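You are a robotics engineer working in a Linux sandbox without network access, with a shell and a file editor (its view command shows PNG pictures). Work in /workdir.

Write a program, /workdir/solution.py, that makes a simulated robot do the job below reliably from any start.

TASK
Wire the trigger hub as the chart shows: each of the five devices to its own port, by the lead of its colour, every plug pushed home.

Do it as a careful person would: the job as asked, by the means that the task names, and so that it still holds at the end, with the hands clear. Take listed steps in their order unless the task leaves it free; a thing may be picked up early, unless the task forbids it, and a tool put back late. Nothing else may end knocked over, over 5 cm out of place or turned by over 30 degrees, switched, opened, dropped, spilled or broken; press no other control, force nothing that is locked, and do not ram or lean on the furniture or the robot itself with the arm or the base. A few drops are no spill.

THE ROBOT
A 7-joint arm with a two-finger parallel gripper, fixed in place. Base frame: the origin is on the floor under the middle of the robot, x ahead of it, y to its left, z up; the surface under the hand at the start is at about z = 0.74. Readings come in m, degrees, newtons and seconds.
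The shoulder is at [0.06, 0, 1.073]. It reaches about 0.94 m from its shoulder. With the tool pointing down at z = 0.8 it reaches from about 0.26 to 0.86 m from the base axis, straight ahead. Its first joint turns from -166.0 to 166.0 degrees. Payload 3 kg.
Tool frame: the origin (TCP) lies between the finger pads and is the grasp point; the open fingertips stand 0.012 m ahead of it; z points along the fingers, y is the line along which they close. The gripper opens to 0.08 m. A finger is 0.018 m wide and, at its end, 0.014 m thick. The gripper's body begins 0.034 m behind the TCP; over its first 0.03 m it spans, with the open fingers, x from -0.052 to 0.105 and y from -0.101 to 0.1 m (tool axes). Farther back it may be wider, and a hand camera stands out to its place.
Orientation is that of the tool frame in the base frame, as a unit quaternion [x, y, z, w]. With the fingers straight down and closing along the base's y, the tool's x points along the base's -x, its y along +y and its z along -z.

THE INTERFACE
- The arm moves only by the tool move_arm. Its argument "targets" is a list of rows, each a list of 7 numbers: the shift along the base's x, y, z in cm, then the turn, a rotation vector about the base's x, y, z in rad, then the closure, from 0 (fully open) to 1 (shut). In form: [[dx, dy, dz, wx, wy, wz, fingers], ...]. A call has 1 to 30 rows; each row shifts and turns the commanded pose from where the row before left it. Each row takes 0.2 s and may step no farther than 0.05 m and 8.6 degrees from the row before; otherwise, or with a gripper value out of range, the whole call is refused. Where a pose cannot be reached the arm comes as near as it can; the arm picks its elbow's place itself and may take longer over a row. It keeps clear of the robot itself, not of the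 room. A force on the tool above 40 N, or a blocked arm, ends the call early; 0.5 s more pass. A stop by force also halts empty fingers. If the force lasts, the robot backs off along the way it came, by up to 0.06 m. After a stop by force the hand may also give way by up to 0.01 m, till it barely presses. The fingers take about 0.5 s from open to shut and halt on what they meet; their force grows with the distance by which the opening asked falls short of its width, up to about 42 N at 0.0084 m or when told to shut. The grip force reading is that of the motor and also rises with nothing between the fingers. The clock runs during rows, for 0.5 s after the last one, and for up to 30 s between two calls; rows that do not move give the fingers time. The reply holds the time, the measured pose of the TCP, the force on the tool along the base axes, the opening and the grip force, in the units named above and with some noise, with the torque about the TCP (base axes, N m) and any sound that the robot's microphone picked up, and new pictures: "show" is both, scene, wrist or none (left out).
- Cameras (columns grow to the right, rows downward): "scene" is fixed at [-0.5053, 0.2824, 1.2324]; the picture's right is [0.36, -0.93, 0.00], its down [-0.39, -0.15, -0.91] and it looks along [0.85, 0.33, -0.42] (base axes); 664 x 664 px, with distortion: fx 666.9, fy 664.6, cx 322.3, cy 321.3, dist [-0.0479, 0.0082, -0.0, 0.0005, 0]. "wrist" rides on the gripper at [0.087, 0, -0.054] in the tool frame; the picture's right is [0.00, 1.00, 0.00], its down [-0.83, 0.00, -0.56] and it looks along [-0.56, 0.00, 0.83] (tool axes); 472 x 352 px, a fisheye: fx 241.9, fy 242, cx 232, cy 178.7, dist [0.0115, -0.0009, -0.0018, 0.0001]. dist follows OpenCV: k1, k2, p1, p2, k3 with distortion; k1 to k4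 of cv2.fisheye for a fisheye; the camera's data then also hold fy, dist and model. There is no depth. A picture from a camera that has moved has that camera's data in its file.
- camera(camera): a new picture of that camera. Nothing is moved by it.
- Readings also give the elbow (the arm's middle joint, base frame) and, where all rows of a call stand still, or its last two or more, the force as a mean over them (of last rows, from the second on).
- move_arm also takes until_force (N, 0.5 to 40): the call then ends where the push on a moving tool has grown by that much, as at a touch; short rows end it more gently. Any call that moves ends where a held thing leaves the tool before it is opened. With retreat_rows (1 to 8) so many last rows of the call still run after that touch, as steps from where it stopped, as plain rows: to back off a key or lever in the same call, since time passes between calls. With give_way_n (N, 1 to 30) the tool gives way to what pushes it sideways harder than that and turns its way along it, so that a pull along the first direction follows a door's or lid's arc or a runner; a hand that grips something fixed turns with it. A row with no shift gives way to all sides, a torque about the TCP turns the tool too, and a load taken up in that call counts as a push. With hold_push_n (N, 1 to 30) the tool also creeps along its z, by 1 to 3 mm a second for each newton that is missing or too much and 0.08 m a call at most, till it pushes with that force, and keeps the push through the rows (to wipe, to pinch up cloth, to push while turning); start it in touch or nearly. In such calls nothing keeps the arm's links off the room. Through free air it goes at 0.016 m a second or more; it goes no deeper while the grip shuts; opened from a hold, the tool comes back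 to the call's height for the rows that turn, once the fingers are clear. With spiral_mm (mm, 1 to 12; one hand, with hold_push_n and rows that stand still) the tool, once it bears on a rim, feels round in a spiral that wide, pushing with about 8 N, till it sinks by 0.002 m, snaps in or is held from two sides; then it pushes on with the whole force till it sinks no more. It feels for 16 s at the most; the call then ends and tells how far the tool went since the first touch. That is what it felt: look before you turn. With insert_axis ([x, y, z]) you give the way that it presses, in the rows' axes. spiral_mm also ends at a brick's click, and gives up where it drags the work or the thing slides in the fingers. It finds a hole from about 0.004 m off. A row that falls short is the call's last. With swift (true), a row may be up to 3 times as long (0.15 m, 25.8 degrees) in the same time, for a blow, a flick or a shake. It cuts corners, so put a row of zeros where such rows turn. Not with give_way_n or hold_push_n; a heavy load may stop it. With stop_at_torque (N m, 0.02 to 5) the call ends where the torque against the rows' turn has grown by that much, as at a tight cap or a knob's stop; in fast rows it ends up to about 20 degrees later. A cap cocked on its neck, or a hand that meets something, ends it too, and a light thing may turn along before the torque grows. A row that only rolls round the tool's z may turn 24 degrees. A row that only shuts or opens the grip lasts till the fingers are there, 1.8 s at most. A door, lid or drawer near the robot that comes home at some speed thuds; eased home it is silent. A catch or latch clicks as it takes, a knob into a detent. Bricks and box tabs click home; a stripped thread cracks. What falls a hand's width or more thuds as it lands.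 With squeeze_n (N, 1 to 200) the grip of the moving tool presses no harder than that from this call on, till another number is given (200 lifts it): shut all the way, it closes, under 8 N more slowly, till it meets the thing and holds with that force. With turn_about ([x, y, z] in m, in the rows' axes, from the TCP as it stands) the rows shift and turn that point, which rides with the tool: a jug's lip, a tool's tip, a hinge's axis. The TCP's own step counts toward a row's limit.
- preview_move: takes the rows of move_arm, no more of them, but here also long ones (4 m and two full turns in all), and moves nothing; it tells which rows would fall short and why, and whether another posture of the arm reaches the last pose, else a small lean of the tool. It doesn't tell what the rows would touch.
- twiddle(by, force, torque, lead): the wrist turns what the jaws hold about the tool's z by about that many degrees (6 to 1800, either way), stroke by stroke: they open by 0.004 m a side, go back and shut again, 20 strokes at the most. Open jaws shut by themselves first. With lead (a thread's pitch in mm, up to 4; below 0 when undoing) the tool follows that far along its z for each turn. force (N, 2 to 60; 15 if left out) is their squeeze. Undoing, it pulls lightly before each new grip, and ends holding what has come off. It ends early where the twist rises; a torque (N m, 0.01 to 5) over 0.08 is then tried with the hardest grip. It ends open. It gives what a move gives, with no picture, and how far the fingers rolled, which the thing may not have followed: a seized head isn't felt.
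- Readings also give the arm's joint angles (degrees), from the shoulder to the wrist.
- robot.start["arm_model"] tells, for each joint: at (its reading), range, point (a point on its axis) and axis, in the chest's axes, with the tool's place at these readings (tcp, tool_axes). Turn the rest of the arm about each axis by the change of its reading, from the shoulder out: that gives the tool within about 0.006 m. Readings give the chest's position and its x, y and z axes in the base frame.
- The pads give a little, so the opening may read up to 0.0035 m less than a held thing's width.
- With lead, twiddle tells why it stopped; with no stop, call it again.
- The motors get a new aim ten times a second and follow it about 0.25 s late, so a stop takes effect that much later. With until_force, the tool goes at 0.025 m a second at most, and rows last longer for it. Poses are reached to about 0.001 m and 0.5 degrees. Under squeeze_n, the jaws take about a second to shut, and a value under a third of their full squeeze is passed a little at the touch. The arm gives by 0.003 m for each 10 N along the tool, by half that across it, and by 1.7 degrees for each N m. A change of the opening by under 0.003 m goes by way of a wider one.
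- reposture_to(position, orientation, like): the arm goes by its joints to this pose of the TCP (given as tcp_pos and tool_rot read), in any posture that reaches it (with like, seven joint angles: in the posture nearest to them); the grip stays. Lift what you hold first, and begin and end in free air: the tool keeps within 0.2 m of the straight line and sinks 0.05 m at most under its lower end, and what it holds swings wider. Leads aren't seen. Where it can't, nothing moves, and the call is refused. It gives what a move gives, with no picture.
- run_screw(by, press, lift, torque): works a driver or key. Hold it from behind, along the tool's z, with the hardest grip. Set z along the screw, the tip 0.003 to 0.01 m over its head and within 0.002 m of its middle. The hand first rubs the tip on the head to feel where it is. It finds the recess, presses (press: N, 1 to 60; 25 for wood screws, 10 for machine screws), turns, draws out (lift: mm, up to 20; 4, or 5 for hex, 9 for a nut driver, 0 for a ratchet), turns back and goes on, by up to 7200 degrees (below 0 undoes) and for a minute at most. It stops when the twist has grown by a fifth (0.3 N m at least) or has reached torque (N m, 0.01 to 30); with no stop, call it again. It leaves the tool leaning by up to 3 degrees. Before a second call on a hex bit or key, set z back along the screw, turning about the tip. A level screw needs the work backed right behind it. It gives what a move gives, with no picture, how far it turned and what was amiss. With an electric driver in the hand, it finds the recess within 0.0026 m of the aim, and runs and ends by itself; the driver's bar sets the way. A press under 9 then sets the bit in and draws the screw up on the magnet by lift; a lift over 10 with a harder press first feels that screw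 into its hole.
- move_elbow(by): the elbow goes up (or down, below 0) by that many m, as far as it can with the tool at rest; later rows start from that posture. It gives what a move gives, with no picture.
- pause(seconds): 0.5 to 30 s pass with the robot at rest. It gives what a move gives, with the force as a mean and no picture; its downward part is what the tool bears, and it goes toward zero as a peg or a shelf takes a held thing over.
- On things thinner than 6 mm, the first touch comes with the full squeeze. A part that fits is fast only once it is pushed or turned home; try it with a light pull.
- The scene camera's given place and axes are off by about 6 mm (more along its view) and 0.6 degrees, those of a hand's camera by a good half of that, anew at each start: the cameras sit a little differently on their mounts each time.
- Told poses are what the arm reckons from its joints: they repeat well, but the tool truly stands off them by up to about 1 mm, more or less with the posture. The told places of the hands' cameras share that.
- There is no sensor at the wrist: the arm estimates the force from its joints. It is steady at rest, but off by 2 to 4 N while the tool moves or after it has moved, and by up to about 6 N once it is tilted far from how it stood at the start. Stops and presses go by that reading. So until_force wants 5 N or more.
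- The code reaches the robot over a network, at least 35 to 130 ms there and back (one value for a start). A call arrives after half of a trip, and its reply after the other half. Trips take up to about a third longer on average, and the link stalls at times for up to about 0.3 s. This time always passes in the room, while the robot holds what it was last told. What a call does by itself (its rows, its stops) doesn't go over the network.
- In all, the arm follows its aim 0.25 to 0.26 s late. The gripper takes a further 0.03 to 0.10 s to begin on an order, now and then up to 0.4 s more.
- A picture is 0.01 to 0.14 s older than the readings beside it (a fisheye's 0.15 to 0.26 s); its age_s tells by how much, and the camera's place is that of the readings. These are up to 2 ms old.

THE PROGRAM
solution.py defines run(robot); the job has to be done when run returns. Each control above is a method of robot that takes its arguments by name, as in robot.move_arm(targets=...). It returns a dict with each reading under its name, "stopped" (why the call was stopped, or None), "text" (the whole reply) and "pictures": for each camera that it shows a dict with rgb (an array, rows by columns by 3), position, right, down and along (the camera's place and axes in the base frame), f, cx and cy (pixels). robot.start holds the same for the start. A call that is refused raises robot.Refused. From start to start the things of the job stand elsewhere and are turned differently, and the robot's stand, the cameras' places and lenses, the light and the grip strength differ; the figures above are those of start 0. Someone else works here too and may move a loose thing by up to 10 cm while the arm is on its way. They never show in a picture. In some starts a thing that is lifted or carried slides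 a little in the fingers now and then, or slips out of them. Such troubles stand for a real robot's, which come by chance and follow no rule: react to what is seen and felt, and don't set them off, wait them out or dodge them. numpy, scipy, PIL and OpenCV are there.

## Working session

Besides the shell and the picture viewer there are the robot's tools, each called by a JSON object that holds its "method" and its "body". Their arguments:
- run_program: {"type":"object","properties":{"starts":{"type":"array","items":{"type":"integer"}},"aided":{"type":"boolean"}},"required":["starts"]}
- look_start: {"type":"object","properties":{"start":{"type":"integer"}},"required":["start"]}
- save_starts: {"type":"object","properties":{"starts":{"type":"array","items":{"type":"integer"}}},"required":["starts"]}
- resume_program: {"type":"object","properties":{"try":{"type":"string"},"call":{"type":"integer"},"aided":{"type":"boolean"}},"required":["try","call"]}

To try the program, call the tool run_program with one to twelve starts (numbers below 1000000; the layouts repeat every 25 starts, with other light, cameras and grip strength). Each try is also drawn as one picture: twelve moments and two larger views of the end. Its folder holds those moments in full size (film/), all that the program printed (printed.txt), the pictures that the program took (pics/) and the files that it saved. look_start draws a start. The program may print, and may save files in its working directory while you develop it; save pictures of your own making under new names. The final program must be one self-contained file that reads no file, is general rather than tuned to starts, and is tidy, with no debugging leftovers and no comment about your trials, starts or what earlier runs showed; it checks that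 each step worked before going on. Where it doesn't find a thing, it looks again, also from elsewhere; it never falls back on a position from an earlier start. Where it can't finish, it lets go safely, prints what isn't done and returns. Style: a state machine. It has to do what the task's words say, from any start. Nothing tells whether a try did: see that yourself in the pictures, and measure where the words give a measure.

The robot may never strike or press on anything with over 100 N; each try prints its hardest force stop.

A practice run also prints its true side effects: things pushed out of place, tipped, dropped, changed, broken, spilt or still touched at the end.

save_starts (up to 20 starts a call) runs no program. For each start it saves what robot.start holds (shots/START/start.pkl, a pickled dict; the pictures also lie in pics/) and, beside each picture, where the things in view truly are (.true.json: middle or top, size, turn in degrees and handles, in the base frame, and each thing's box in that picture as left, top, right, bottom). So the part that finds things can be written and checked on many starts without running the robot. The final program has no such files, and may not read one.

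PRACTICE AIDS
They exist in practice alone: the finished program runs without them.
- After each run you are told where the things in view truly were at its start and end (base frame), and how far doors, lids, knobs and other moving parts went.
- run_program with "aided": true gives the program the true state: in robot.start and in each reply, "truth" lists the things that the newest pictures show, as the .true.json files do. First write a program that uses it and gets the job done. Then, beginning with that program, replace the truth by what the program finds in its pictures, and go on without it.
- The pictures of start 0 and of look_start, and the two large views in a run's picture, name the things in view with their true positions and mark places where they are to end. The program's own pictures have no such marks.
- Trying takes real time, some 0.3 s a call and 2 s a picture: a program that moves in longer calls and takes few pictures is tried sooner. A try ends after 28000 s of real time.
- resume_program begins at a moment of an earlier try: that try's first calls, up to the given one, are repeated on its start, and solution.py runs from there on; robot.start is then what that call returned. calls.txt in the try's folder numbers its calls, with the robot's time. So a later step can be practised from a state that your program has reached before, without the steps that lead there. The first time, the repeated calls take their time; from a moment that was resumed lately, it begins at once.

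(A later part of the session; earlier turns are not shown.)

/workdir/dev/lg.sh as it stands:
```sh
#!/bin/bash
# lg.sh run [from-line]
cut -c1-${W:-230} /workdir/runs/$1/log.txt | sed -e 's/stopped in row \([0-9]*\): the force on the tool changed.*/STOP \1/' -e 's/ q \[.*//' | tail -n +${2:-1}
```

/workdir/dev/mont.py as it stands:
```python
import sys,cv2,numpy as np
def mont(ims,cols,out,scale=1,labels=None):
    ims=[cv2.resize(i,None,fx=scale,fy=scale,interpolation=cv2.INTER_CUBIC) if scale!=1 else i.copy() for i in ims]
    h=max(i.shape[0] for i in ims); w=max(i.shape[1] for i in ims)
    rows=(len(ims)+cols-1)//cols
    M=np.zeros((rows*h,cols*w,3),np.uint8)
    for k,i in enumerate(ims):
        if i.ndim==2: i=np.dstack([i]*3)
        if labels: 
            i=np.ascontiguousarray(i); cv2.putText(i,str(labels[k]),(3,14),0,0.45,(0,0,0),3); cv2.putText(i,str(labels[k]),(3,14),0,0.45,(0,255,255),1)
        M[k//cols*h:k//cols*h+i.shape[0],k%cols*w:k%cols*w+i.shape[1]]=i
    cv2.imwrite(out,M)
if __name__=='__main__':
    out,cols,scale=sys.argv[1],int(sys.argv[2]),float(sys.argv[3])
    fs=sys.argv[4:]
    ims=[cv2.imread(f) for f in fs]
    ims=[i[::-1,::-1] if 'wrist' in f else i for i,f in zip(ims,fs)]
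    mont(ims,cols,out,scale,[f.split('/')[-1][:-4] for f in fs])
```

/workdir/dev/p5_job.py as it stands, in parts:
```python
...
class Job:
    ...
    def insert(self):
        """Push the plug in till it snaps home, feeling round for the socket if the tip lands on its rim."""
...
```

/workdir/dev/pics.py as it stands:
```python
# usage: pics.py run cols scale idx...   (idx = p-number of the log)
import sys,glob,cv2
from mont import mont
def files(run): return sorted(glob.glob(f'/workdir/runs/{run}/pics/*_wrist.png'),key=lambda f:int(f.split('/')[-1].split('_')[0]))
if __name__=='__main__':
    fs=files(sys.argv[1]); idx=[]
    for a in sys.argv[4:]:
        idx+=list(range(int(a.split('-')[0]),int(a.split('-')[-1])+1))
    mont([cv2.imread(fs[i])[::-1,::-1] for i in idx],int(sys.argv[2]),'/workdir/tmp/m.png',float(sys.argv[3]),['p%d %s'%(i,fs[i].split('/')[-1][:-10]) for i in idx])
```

View /workdir/tmp/m.png

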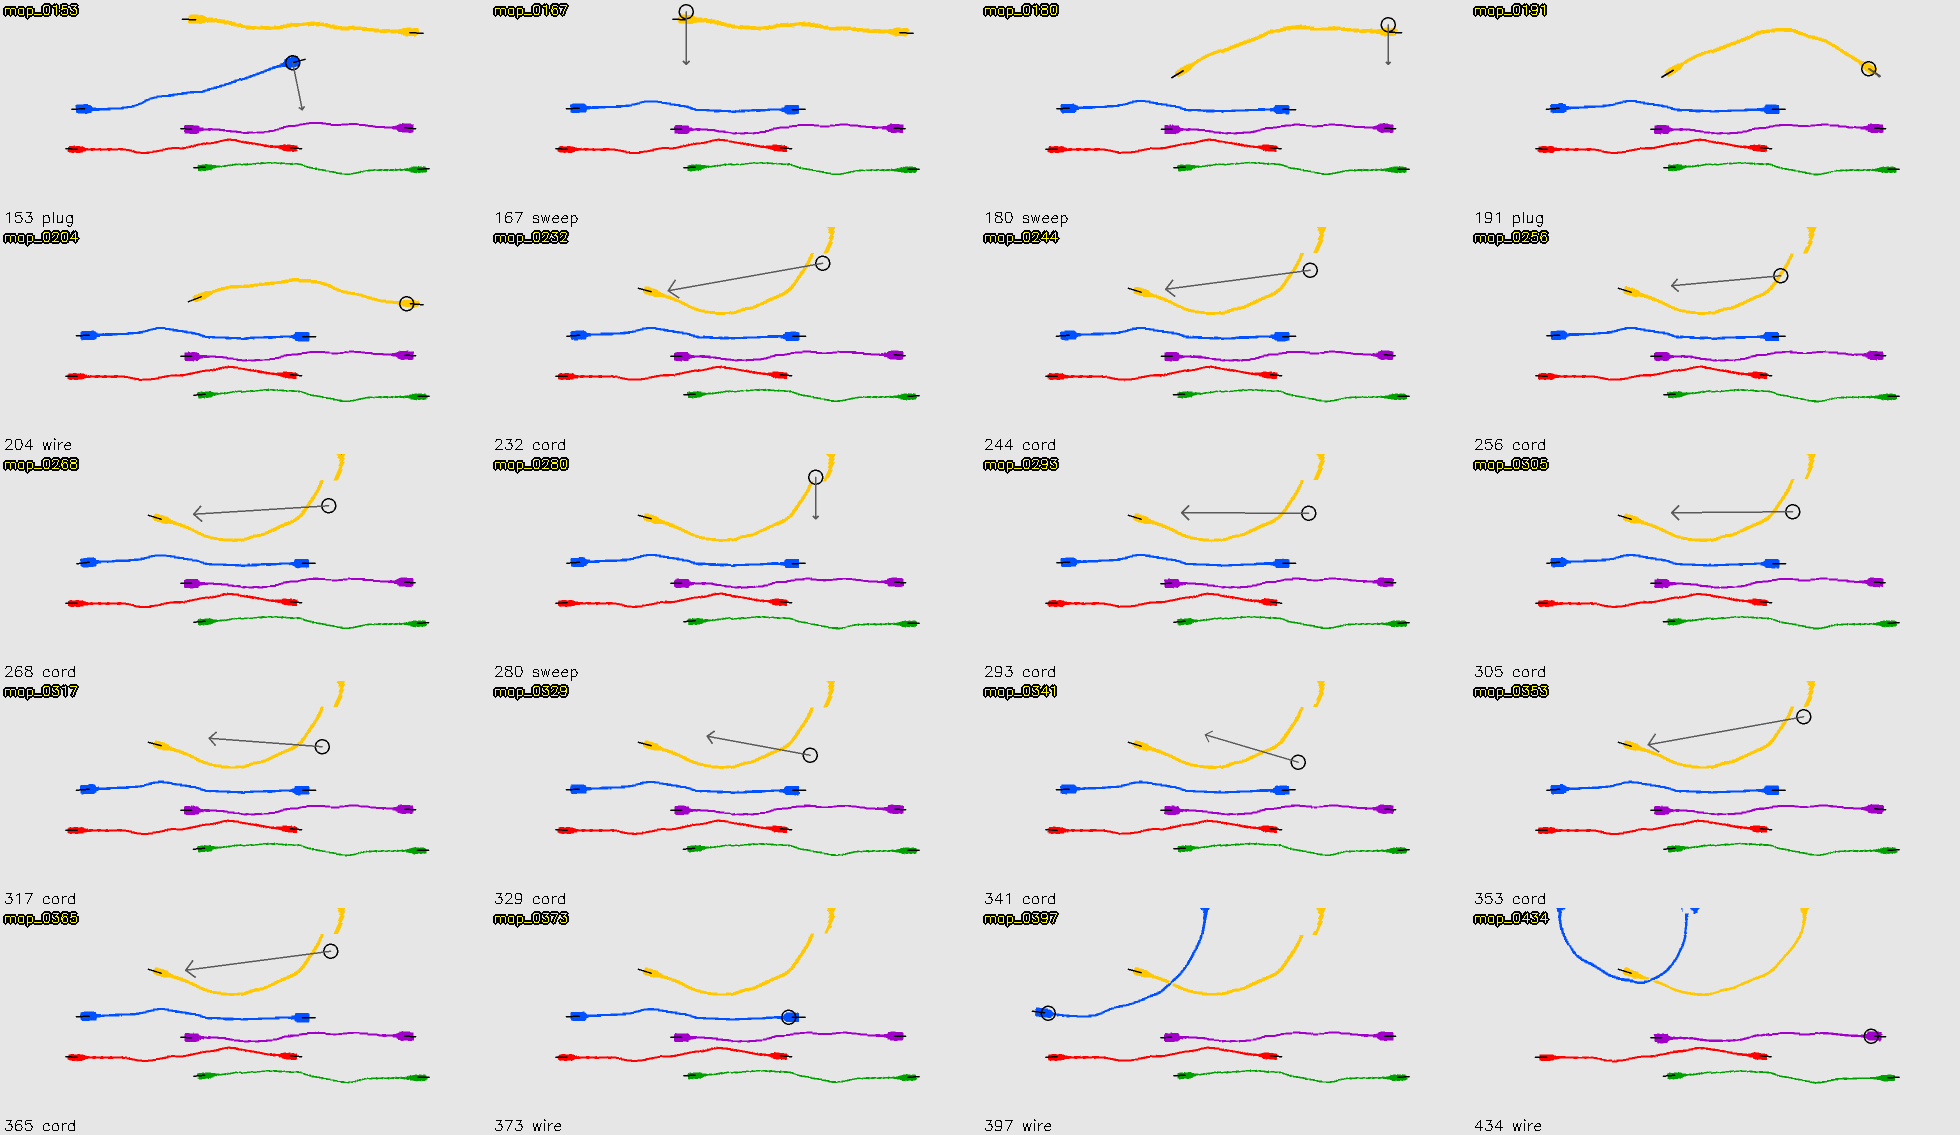

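```bash
cd /workdir && for r in 010_start0 010_start1; do W=250 dev/lg.sh $r | tail -12; done; W=260 dev/lg.sh 010_start1 | grep -B3 -A1 "fell short"; echo; W=260 dev/lg.sh 010_start8 | grep -v "until_force"; python3 dev/mont.py tmp/m2.png 4 1 runs/010_start8/map_*.png
```

```text
[377|635|p122] inspect [('the yellow port of the hub', False, 0.0), ('the yellow port of the device', True, 0.0)]
[377|635|p122] choose -> relay ('cord', 'yellow', '0.150', '(-0.115,0.113)', '-52', '(0.053,0.118)', '2.33')
[379|639|p123]    fit ['LYING'] yellow m=0.37 d [15.  -1.5  0. ] -9.4 -0.0 err [ 38.8 -20.5 -25.5] yaw -34 pitch -0.0 tilt 90 ft [0.763, 0.781] | prior 
[379|639|p123] relay RAISED Setback('the yellow plug is not where it was')
[385|649|p125] choose -> pick ('wire', 'blue', '0.000', '(-0.107,0.227)', '-95', None, '-2.00')
[387|655|p126]    fit ['LYING'] blue m=0.85 d [-0.1  1.1 -0. ] -0.8 -0.0 err [-2.9  0.3 -0. ] yaw 0 pitch -0.0 tilt 90 ft [0.74, 0.753] | prior 
[389|657|p127]    fit ['RESTING'] blue m=0.97 d [ 1.7  0.1 -0.5] 0.4 -2.7 err [-1.1  0.5 -0.5] yaw 1 pitch -2.7 tilt 90 ft [0.74, 0.753] | prior 
[393|663|p127]    send {'until_force': 10} (-0.109,0.226) h=0.0162 F [ 1.  -0.7  1. ] w 0.025 []
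[396|668|p128]    fit ['HELD'] blue m=0.73 d [-0.7  0.1  0.2] -0.1 0.3 err [-2.   0.3  1.5] yaw -0 pitch 0.2 tilt 102 ft [0.78, 0.803] | prior err [-1.3  0.2  1.3] yaw 0 pitch -0.1 tilt 102 ft [0.78, 0.803]
[396|668|p128]    fit ['SLID'] blue m=1.00 d [-2.2  0.1 -1. ] -0.1 7.1 err [-3.5  0.3  0.7] yaw -0 pitch 7.1 tilt 102 ft [0.78, 0.803] | prior 
[396|668|p128] aim RAISED Setback('the plug has slid in the fingers')
[399|675|p128]    send {'until_force': 8} (-0.109,0.226) h=0.0205 F [ 1.4 -0.7  0.1] w 0.016 ["STOP 5
[455|760|p133]    send {'until_force': 18} (0.042,0.021) h=0.0410 F [1.7 0.5 2.7] w 0.0162 ['heard: snap', "STOP 20
[455|760|p133] insert the blue port of the hub snap True gap 0.4 -> release
[460|767|p134] inspect [('the blue port of the hub', False, 0.0)]
[466|780|p137] inspect [('the blue port of the hub', True, 0.0)]
[466|780|p137] choose -> pick ('wire', 'blue', '0.000', '(0.344,0.217)', '82', None, '-2.00')
[468|784|p138]    fit ['LYING'] blue m=0.81 d [ 0.1  0.8 -0. ] -0.1 -0.0 err [-1.2  0.1 -0. ] yaw -1 pitch -0.0 tilt 90 ft [0.74, 0.753] | prior 
[470|787|p139]    fit ['RESTING'] blue m=0.89 d [ 2.4 -0.1 -0.5] 0.4 -2.9 err [ 1.2  0.  -0.5] yaw -0 pitch -2.9 tilt 90 ft [0.74, 0.753] | prior 
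[475|792|p139]    send {'until_force': 10} (0.346,0.217) h=0.0153 F [1.1 1.8 2. ] w 0.025 []
[478|798|p140]    fit ['HELD'] blue m=0.76 d [-0.7  0.3  0.1] -0.1 -0.0 err [0.6 0.1 0.2] yaw -0 pitch 0.1 tilt 90 ft [0.787, 0.8] | prior err [ 1.4 -0.1  0.1] yaw 0 pitch 0.1 tilt 90 ft [0.787, 0.8]
[478|798|p140]    fit ['SLID'] blue m=0.78 d [-4.6  0.4 -0.4] -0.3 4.4 err [-3.2  0.2 -0. ] yaw -0 pitch 4.5 tilt 90 ft [0.787, 0.8] | prior 
[478|798|p140] aim RAISED Setback('the plug has slid in the fingers')
[481|804|p140]    send {'until_force': 8} (0.346,0.217) h=0.0165 F [-0.1  1.1  2.1] w 0.0163 []
[53|82|p22]    fit ['LYING'] green m=0.98 d [ 1.  -0.4 -0. ] -0.9 -0.0 err [-0.3 -0.4 -0. ] yaw -0 pitch -0.0 tilt 90 ft [0.74, 0.753] | prior 
[58|87|p22]    send {'until_force': 10} (0.073,0.247) h=0.0132 F [-0.2 -0.2  0.7] w 0.0211 []
[60|91|p22]    send {} (0.093,0.325) h=0.0549 F [ 0.1 -0.2 -1.3] w 0.0117 ["out of reach, approached as far as the arm can: row 8 (row 8: the arm would meet the robot's body; short by 0.02 m and 3.0 degrees)"]
[60|91|p22] relay RAISED Setback('the arm fell short of its goal')
[63|96|p22]    send {'until_force': 8} (0.072,0.247) h=0.0153 F [0.3 0.6 0.3] w 0.0117 []
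--
[72|113|p25]    fit ['LYING'] green m=1.00 d [ 0.6 -0.6 -0. ] -0.6 -0.0 err [ 0.1 -0.7 -0. ] yaw 0 pitch -0.0 tilt 90 ft [0.74, 0.753] | prior 
[77|119|p25]    send {'until_force': 10} (0.036,0.258) h=0.0129 F [ 0.  -0.4  0.3] w 0.016 []
[79|123|p25]    send {} (0.055,0.334) h=0.0552 F [0.8 0.1 1. ] w 0.0026 ["out of reach, approached as far as the arm can: row 7 (row 7: the arm would meet the robot's body; short by 0.011 m and 2.0 degrees)"]
[79|123|p25] relay RAISED Setback('the arm fell short of its goal')
[82|127|p25]    send {'until_force': 8} (0.035,0.258) h=0.0149 F [0.  0.  0.9] w 0.0026 []

[33|47|p16] mount [-2.3 -1.9 -1.4] [ 0.08 -0.27  0.5 ] [ 0.67897259 -0.03418562  0.74      ] 0.1116103667890663 [('g', '(-0.084,-0.000)', np.float64(0.7715), 8), ('p', '(-0.042,-0.000)', np.float64(0.7715), 9), ('y', '(0.000,0.000)', np.float64(0.7715), 9), ('
[37|56|p18] choose -> relay ('plug', 'green', '0.000', '(-0.271,0.246)', '-87', '(-0.340,0.345)', '0.03')
[39|60|p19]    fit ['LYING'] green m=0.96 d [-0.9  1.9 -0. ] -1.0 -0.0 err [-3.8  0.2 -0. ] yaw 1 pitch -0.0 tilt 90 ft [0.739, 0.754] | prior 
[50|80|p21] choose -> relay ('plug', 'green', '0.000', '(0.071,0.256)', '75', '(0.094,0.345)', '0.01')
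[52|85|p22]    fit ['LYING'] green m=1.00 d [-2.1  0.8 -0. ] -0.0 -0.0 err [-3.1  3.  -0. ] yaw -0 pitch -0.0 tilt 90 ft [0.74, 0.753] | prior 
[56|92|p22]    send {} (0.085,0.312) h=0.0543 F [ 1.3  1.2 -0.4] w 0.0119 ["out of reach, approached as far as the arm can: row 6 (row 6: the arm would meet the robot's body; short by 0.011 m and 2.0 degrees)"]
[56|92|p22] relay RAISED Setback('the arm fell short of its goal')
[66|108|p24] choose -> relay ('cord', 'green', '0.038', '(0.035,0.268)', '74', '(0.056,0.345)', '1.19')
[68|113|p25]    fit ['LYING'] green m=0.96 d [-1.3  0.3 -0. ] -1.1 -0.0 err [-2.5  2.5 -0. ] yaw -1 pitch -0.0 tilt 90 ft [0.74, 0.753] | prior 
[74|121|p25]    send {} (0.044,0.308) h=0.0549 F [2.2 0.7 1.7] w 0.0032 ["out of reach, approached as far as the arm can: row 6 (row 6: the arm would meet the robot's body; short by 0.02 m and 4.0 degrees)"]
[74|121|p25] relay RAISED Setback('the arm fell short of its goal')
[84|137|p27] choose -> relay ('cord', 'green', '0.054', '(0.020,0.274)', '75', '(0.040,0.345)', '1.36')
[86|141|p28]    fit ['LYING'] green m=0.87 d [-1. -0. -0.] -1.0 -0.0 err [-1.9  2.6 -0. ] yaw -0 pitch -0.0 tilt 90 ft [0.74, 0.753] | prior 
[90|148|p28]    send {} (0.033,0.322) h=0.0553 F [0.9 0.6 3.1] w 0.0032 ["out of reach, approached as far as the arm can: row 6 (row 6: the arm would meet the robot's body; short by 0.024 m and 5.0 degrees)"]
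[90|148|p28] relay RAISED Setback('the arm fell short of its goal')
[100|165|p30] choose -> relay ('plug', 'green', '0.000', '(0.073,0.263)', '76', '(0.093,0.345)', '0.01')
[102|170|p31]    fit ['LYING'] green m=0.94 d [-2.3  0.6 -0. ] -1.1 -0.0 err [-3.1  2.8 -0. ] yaw -0 pitch -0.0 tilt 90 ft [0.74, 0.753] | prior 
[107|177|p31]    send {} (0.084,0.309) h=0.0557 F [-0.5  2.4  2.7] w 0.0119 ["out of reach, approached as far as the arm can: row 6 (row 6: the arm would meet the robot's body; short by 0.016 m and 3.0 degrees)"]
[107|177|p31] relay RAISED Setback('the arm fell short of its goal')
[117|193|p33] choose -> relay ('cord', 'green', '0.070', '(0.006,0.281)', '81', '(0.025,0.345)', '1.52')
[119|198|p34]    fit ['LYING'] green m=0.71 d [-2.1  0.4 -0. ] 1.9 -0.0 err [-3.   2.8 -0. ] yaw 3 pitch -0.0 tilt 90 ft [0.739, 0.754] | prior 
[125|206|p34]    send {} (0.018,0.324) h=0.0547 F [1.7 1.8 2.4] w 0.0032 ["out of reach, approached as far as the arm can: row 6 (row 6: the arm would meet the robot's body; short by 0.022 m and 3.0 degrees)"]
[125|206|p34] relay RAISED Setback('the arm fell short of its goal')
[135|222|p36] choose -> relay ('plug', 'green', '0.000', '(0.075,0.269)', '78', '(0.092,0.345)', '0.01')
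[137|228|p37]    fit ['LYING'] green m=1.00 d [-1.8  0.8 -0. ] -0.7 -0.0 err [-2.3  2.1 -0. ] yaw -0 pitch -0.0 tilt 90 ft [0.74, 0.753] | prior 
[141|235|p37]    send {} (0.088,0.328) h=0.0545 F [0.9 1.2 0.4] w 0.0119 ["out of reach, approached as far as the arm can: row 7 (row 7: the arm would meet the robot's body; short by 0.018 m and 3.0 degrees)"]
[141|235|p37] relay RAISED Setback('the arm fell short of its goal')
[151|251|p39] choose -> relay ('cord', 'green', '0.038', '(0.039,0.280)', '79', '(0.056,0.345)', '1.19')
[153|256|p40]    fit ['LYING'] green m=0.96 d [-1.9  0.2 -0. ] -0.5 -0.0 err [-3.3  2.4 -0. ] yaw 0 pitch -0.0 tilt 90 ft [0.739, 0.754] | prior 
[160|265|p40]    send {} (0.051,0.325) h=0.0549 F [1.3 2.6 2.2] w 0.0029 ["out of reach, approached as far as the arm can: row 6 (row 6: the arm would meet the robot's body; short by 0.021 m and 4.0 degrees)"]
[160|265|p40] relay RAISED Setback('the arm fell short of its goal')
[170|282|p42] choose -> relay ('plug', 'red', '0.000', '(0.230,0.173)', '91', '(0.310,0.305)', '0.01')
[172|287|p43]    fit ['LYING'] red m=1.00 d [-2.3  0.2 -0. ] 0.2 -0.0 err [-1.2  2.  -0. ] yaw 1 pitch -0.0 tilt 90 ft [0.739, 0.754] | prior 
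[186|309|p45] choose -> relay ('plug', 'red', '0.000', '(-0.089,0.185)', '110', '(-0.121,0.305)', '0.03')
[188|315|p46]    fit ['LYING'] red m=0.92 d [ 3.4 -0.5 -0. ] 0.7 0.0 err [ 0.6 -2.1 -0. ] yaw -0 pitch 0.0 tilt 90 ft [0.74, 0.753] | prior 
[199|336|p48] choose -> relay ('plug', 'purple', '0.000', '(0.138,0.150)', '97', '(0.080,0.265)', '0.41')
[201|342|p49]    fit ['LYING'] purple m=0.85 d [-2.7  0.5 -0. ] 1.6 -0.0 err [-2.5  1.8 -0. ] yaw 0 pitch -0.0 tilt 90 ft [0.74, 0.753] | prior 
[212|361|p51] choose -> sweep ('sweep', 'purple', '0.000', '(-0.283,0.067)', '0', '(-0.283,0.135)', '1.00')
[214|365|p52]    fit ['LYING'] purple m=0.96 d [ 0.9 -0.4 -0. ] 2.5 0.0 err [-1.8 -1.3 -0. ] yaw -0 pitch -0.0 tilt 90 ft [0.74, 0.753] | prior 
[223|380|p54] choose -> relay ('cord', 'purple', '0.142', '(-0.158,0.141)', '104', '(-0.202,0.265)', '2.25')
[225|386|p55]    fit ['LYING'] purple m=0.00 d [0. 0. 0.] 0.0 0.0 err [-1.4 -0.6 -0.5] yaw -1 pitch 0.0 tilt 89 ft [0.74, 0.754] | prior 
[225|386|p55] relay RAISED Setback('the purple plug is not where it was')
[231|396|p57] choose -> relay ('cord', 'purple', '0.158', '(-0.143,0.144)', '105', '(-0.185,0.265)', '2.41')
[233|402|p58]    fit ['LYING'] purple m=0.00 d [0. 0. 0.] 0.0 0.0 err [-1.3 -0.3 -0.5] yaw -3 pitch -0.0 tilt 89 ft [0.74, 0.754] | prior 
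[233|402|p58] relay RAISED Setback('the purple plug is not where it was')
[239|413|p60] choose -> relay ('cord', 'purple', '0.174', '(-0.128,0.149)', '114', '(-0.169,0.265)', '2.57')
[241|418|p61]    fit ['LYING'] purple m=0.00 d [0. 0. 0.] 0.0 0.0 err [-1.1 -0.5 -0.5] yaw -1 pitch -0.0 tilt 89 ft [0.74, 0.754] | prior 
[241|418|p61] relay RAISED Setback('the purple plug is not where it was')
[247|430|p63] choose -> relay ('cord', 'purple', '0.190', '(-0.113,0.157)', '124', '(-0.153,0.265)', '2.73')
[249|435|p64]    fit ['LYING'] purple m=0.00 d [0. 0. 0.] 0.0 0.0 err [-1.6 -0.8 -0.5] yaw -2 pitch 0.0 tilt 89 ft [0.74, 0.754] | prior 
[249|435|p64] relay RAISED Setback('the purple plug is not where it was')
[255|447|p66] choose -> relay ('cord', 'purple', '0.158', '(-0.142,0.145)', '104', '(-0.185,0.265)', '2.41')
[257|452|p67]    fit ['LYING'] purple m=0.00 d [0. 0. 0.] 0.0 0.0 err [-1.8 -1.  -0.5] yaw -0 pitch -0.0 tilt 89 ft [0.74, 0.754] | prior 
[257|452|p67] relay RAISED Setback('the purple plug is not where it was')
[263|463|p69] choose -> relay ('cord', 'purple', '0.174', '(-0.127,0.150)', '113', '(-0.169,0.265)', '2.57')
[265|469|p70]    fit ['LYING'] purple m=0.00 d [0. 0. 0.] 0.0 0.0 err [-1.8 -1.  -0.5] yaw -2 pitch -0.0 tilt 89 ft [0.74, 0.754] | prior 
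[265|469|p70] relay RAISED Setback('the purple plug is not where it was')
[271|480|p72] choose -> sweep ('sweep', 'blue', '0.000', '(0.282,0.030)', '0', '(0.282,0.135)', '1.00')
[273|483|p73]    fit ['LYING'] blue m=0.98 d [ 0.   0.1 -0. ] 0.1 -0.0 err [-0.7  1.7 -0. ] yaw -0 pitch -0.0 tilt 90 ft [0.74, 0.753] | prior 
[285|503|p75] choose -> relay ('plug', 'blue', '0.000', '(0.267,0.154)', '118', '(0.310,0.225)', '0.02')
[287|509|p76]    fit ['LYING'] blue m=0.83 d [-4.7  1.1 -0. ] 1.2 -0.0 err [-3.5  2.2 -0. ] yaw 0 pitch -0.0 tilt 90 ft [0.74, 0.753] | prior 
[300|530|p78] choose -> sweep ('sweep', 'blue', '0.000', '(-0.081,0.046)', '0', '(-0.081,0.135)', '1.00')
[302|534|p79]    fit ['LYING'] blue m=0.94 d [-1.4 -0.9 -0. ] 0.0 -0.0 err [-4.1 -2.7 -0. ] yaw -0 pitch -0.0 tilt 90 ft [0.74, 0.753] | prior 
[312|552|p81] choose -> relay ('plug', 'blue', '0.000', '(-0.095,0.151)', '92', '(-0.112,0.225)', '0.36')
[314|557|p82]    fit ['LYING'] blue m=0.76 d [ 1.9 -0.3 -0. ] -0.1 0.0 err [-0.9 -2.  -0.5] yaw -1 pitch 0.0 tilt 89 ft [0.74, 0.754] | prior 
[325|578|p84] choose -> sweep ('sweep', 'yellow', '0.000', '(0.108,0.036)', '0', '(0.108,0.135)', '1.00')
[327|582|p85]    fit ['LYING'] yellow m=1.00 d [-0.5 -0.3  0. ] 0.8 -0.0 err [-1.2  2.2  0. ] yaw 0 pitch -0.0 tilt 90 ft [0.74, 0.753] | prior 
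[336|598|p87] choose -> relay ('cord', 'yellow', '0.190', '(-0.101,0.159)', '83', '(-0.091,0.176)', '2.72')
[338|603|p88]    fit ['LYING'] yellow m=0.00 d [0. 0. 0.] 0.0 0.0 err [-3.7 -2.2 -0. ] yaw -0 pitch -0.0 tilt 90 ft [0.739, 0.754] | prior 
[338|603|p88] relay RAISED Setback('the yellow plug is not where it was')
```

View /workdir/tmp/m2.png

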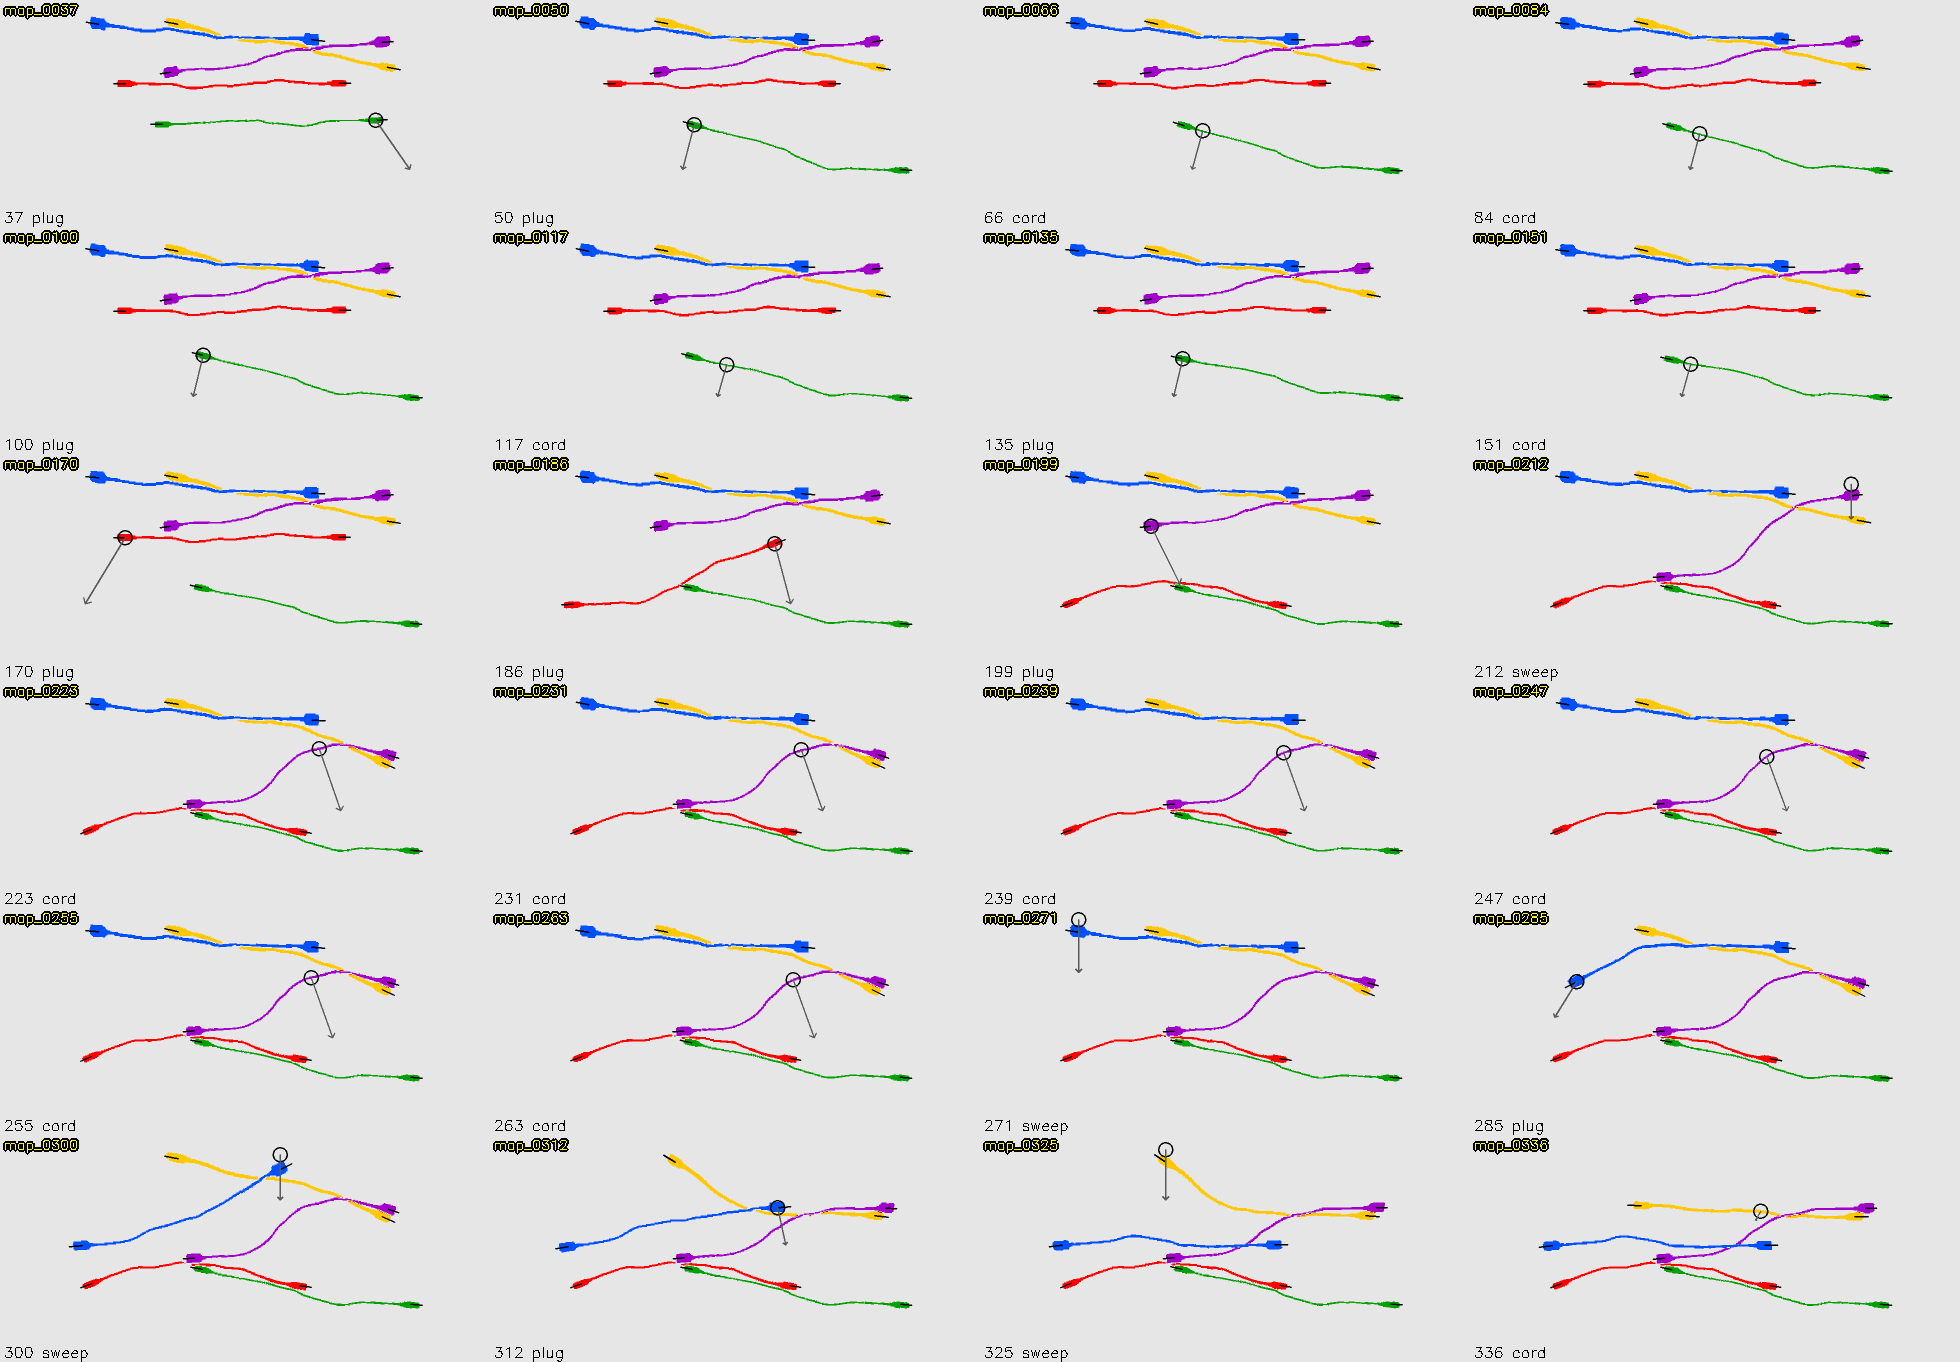

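```bash
cd /workdir && python3 - <<'E'
import sys; sys.path.insert(0,'dev')
from pics import files
from mont import mont
import cv2
L=[('010_start0',128),('010_start1',140),('010_start3',123),('010_start3',129),('010_start1',134),('010_start1',137),('010_start3',130),('010_start3',124)]
mont([cv2.imread(files(r)[i])[::-1,::-1] for r,i in L],4,'tmp/m.png',1,['%s %d'%x for x in L])
E
grep -n "" runs/010_start8/calls.txt | sed -n '52,60p' | cut -c1-300
```

```text
52:52 80.5 s move_arm
53:53 84.5 s move_arm
54:54 85.3 s move_arm
55:55 86.7 s move_arm
56:56 88.7 s move_arm
57:57 89.8 s move_arm
58:58 91.6 s move_arm
59:59 93.7 s move_arm
60:60 94.6 s move_arm
```

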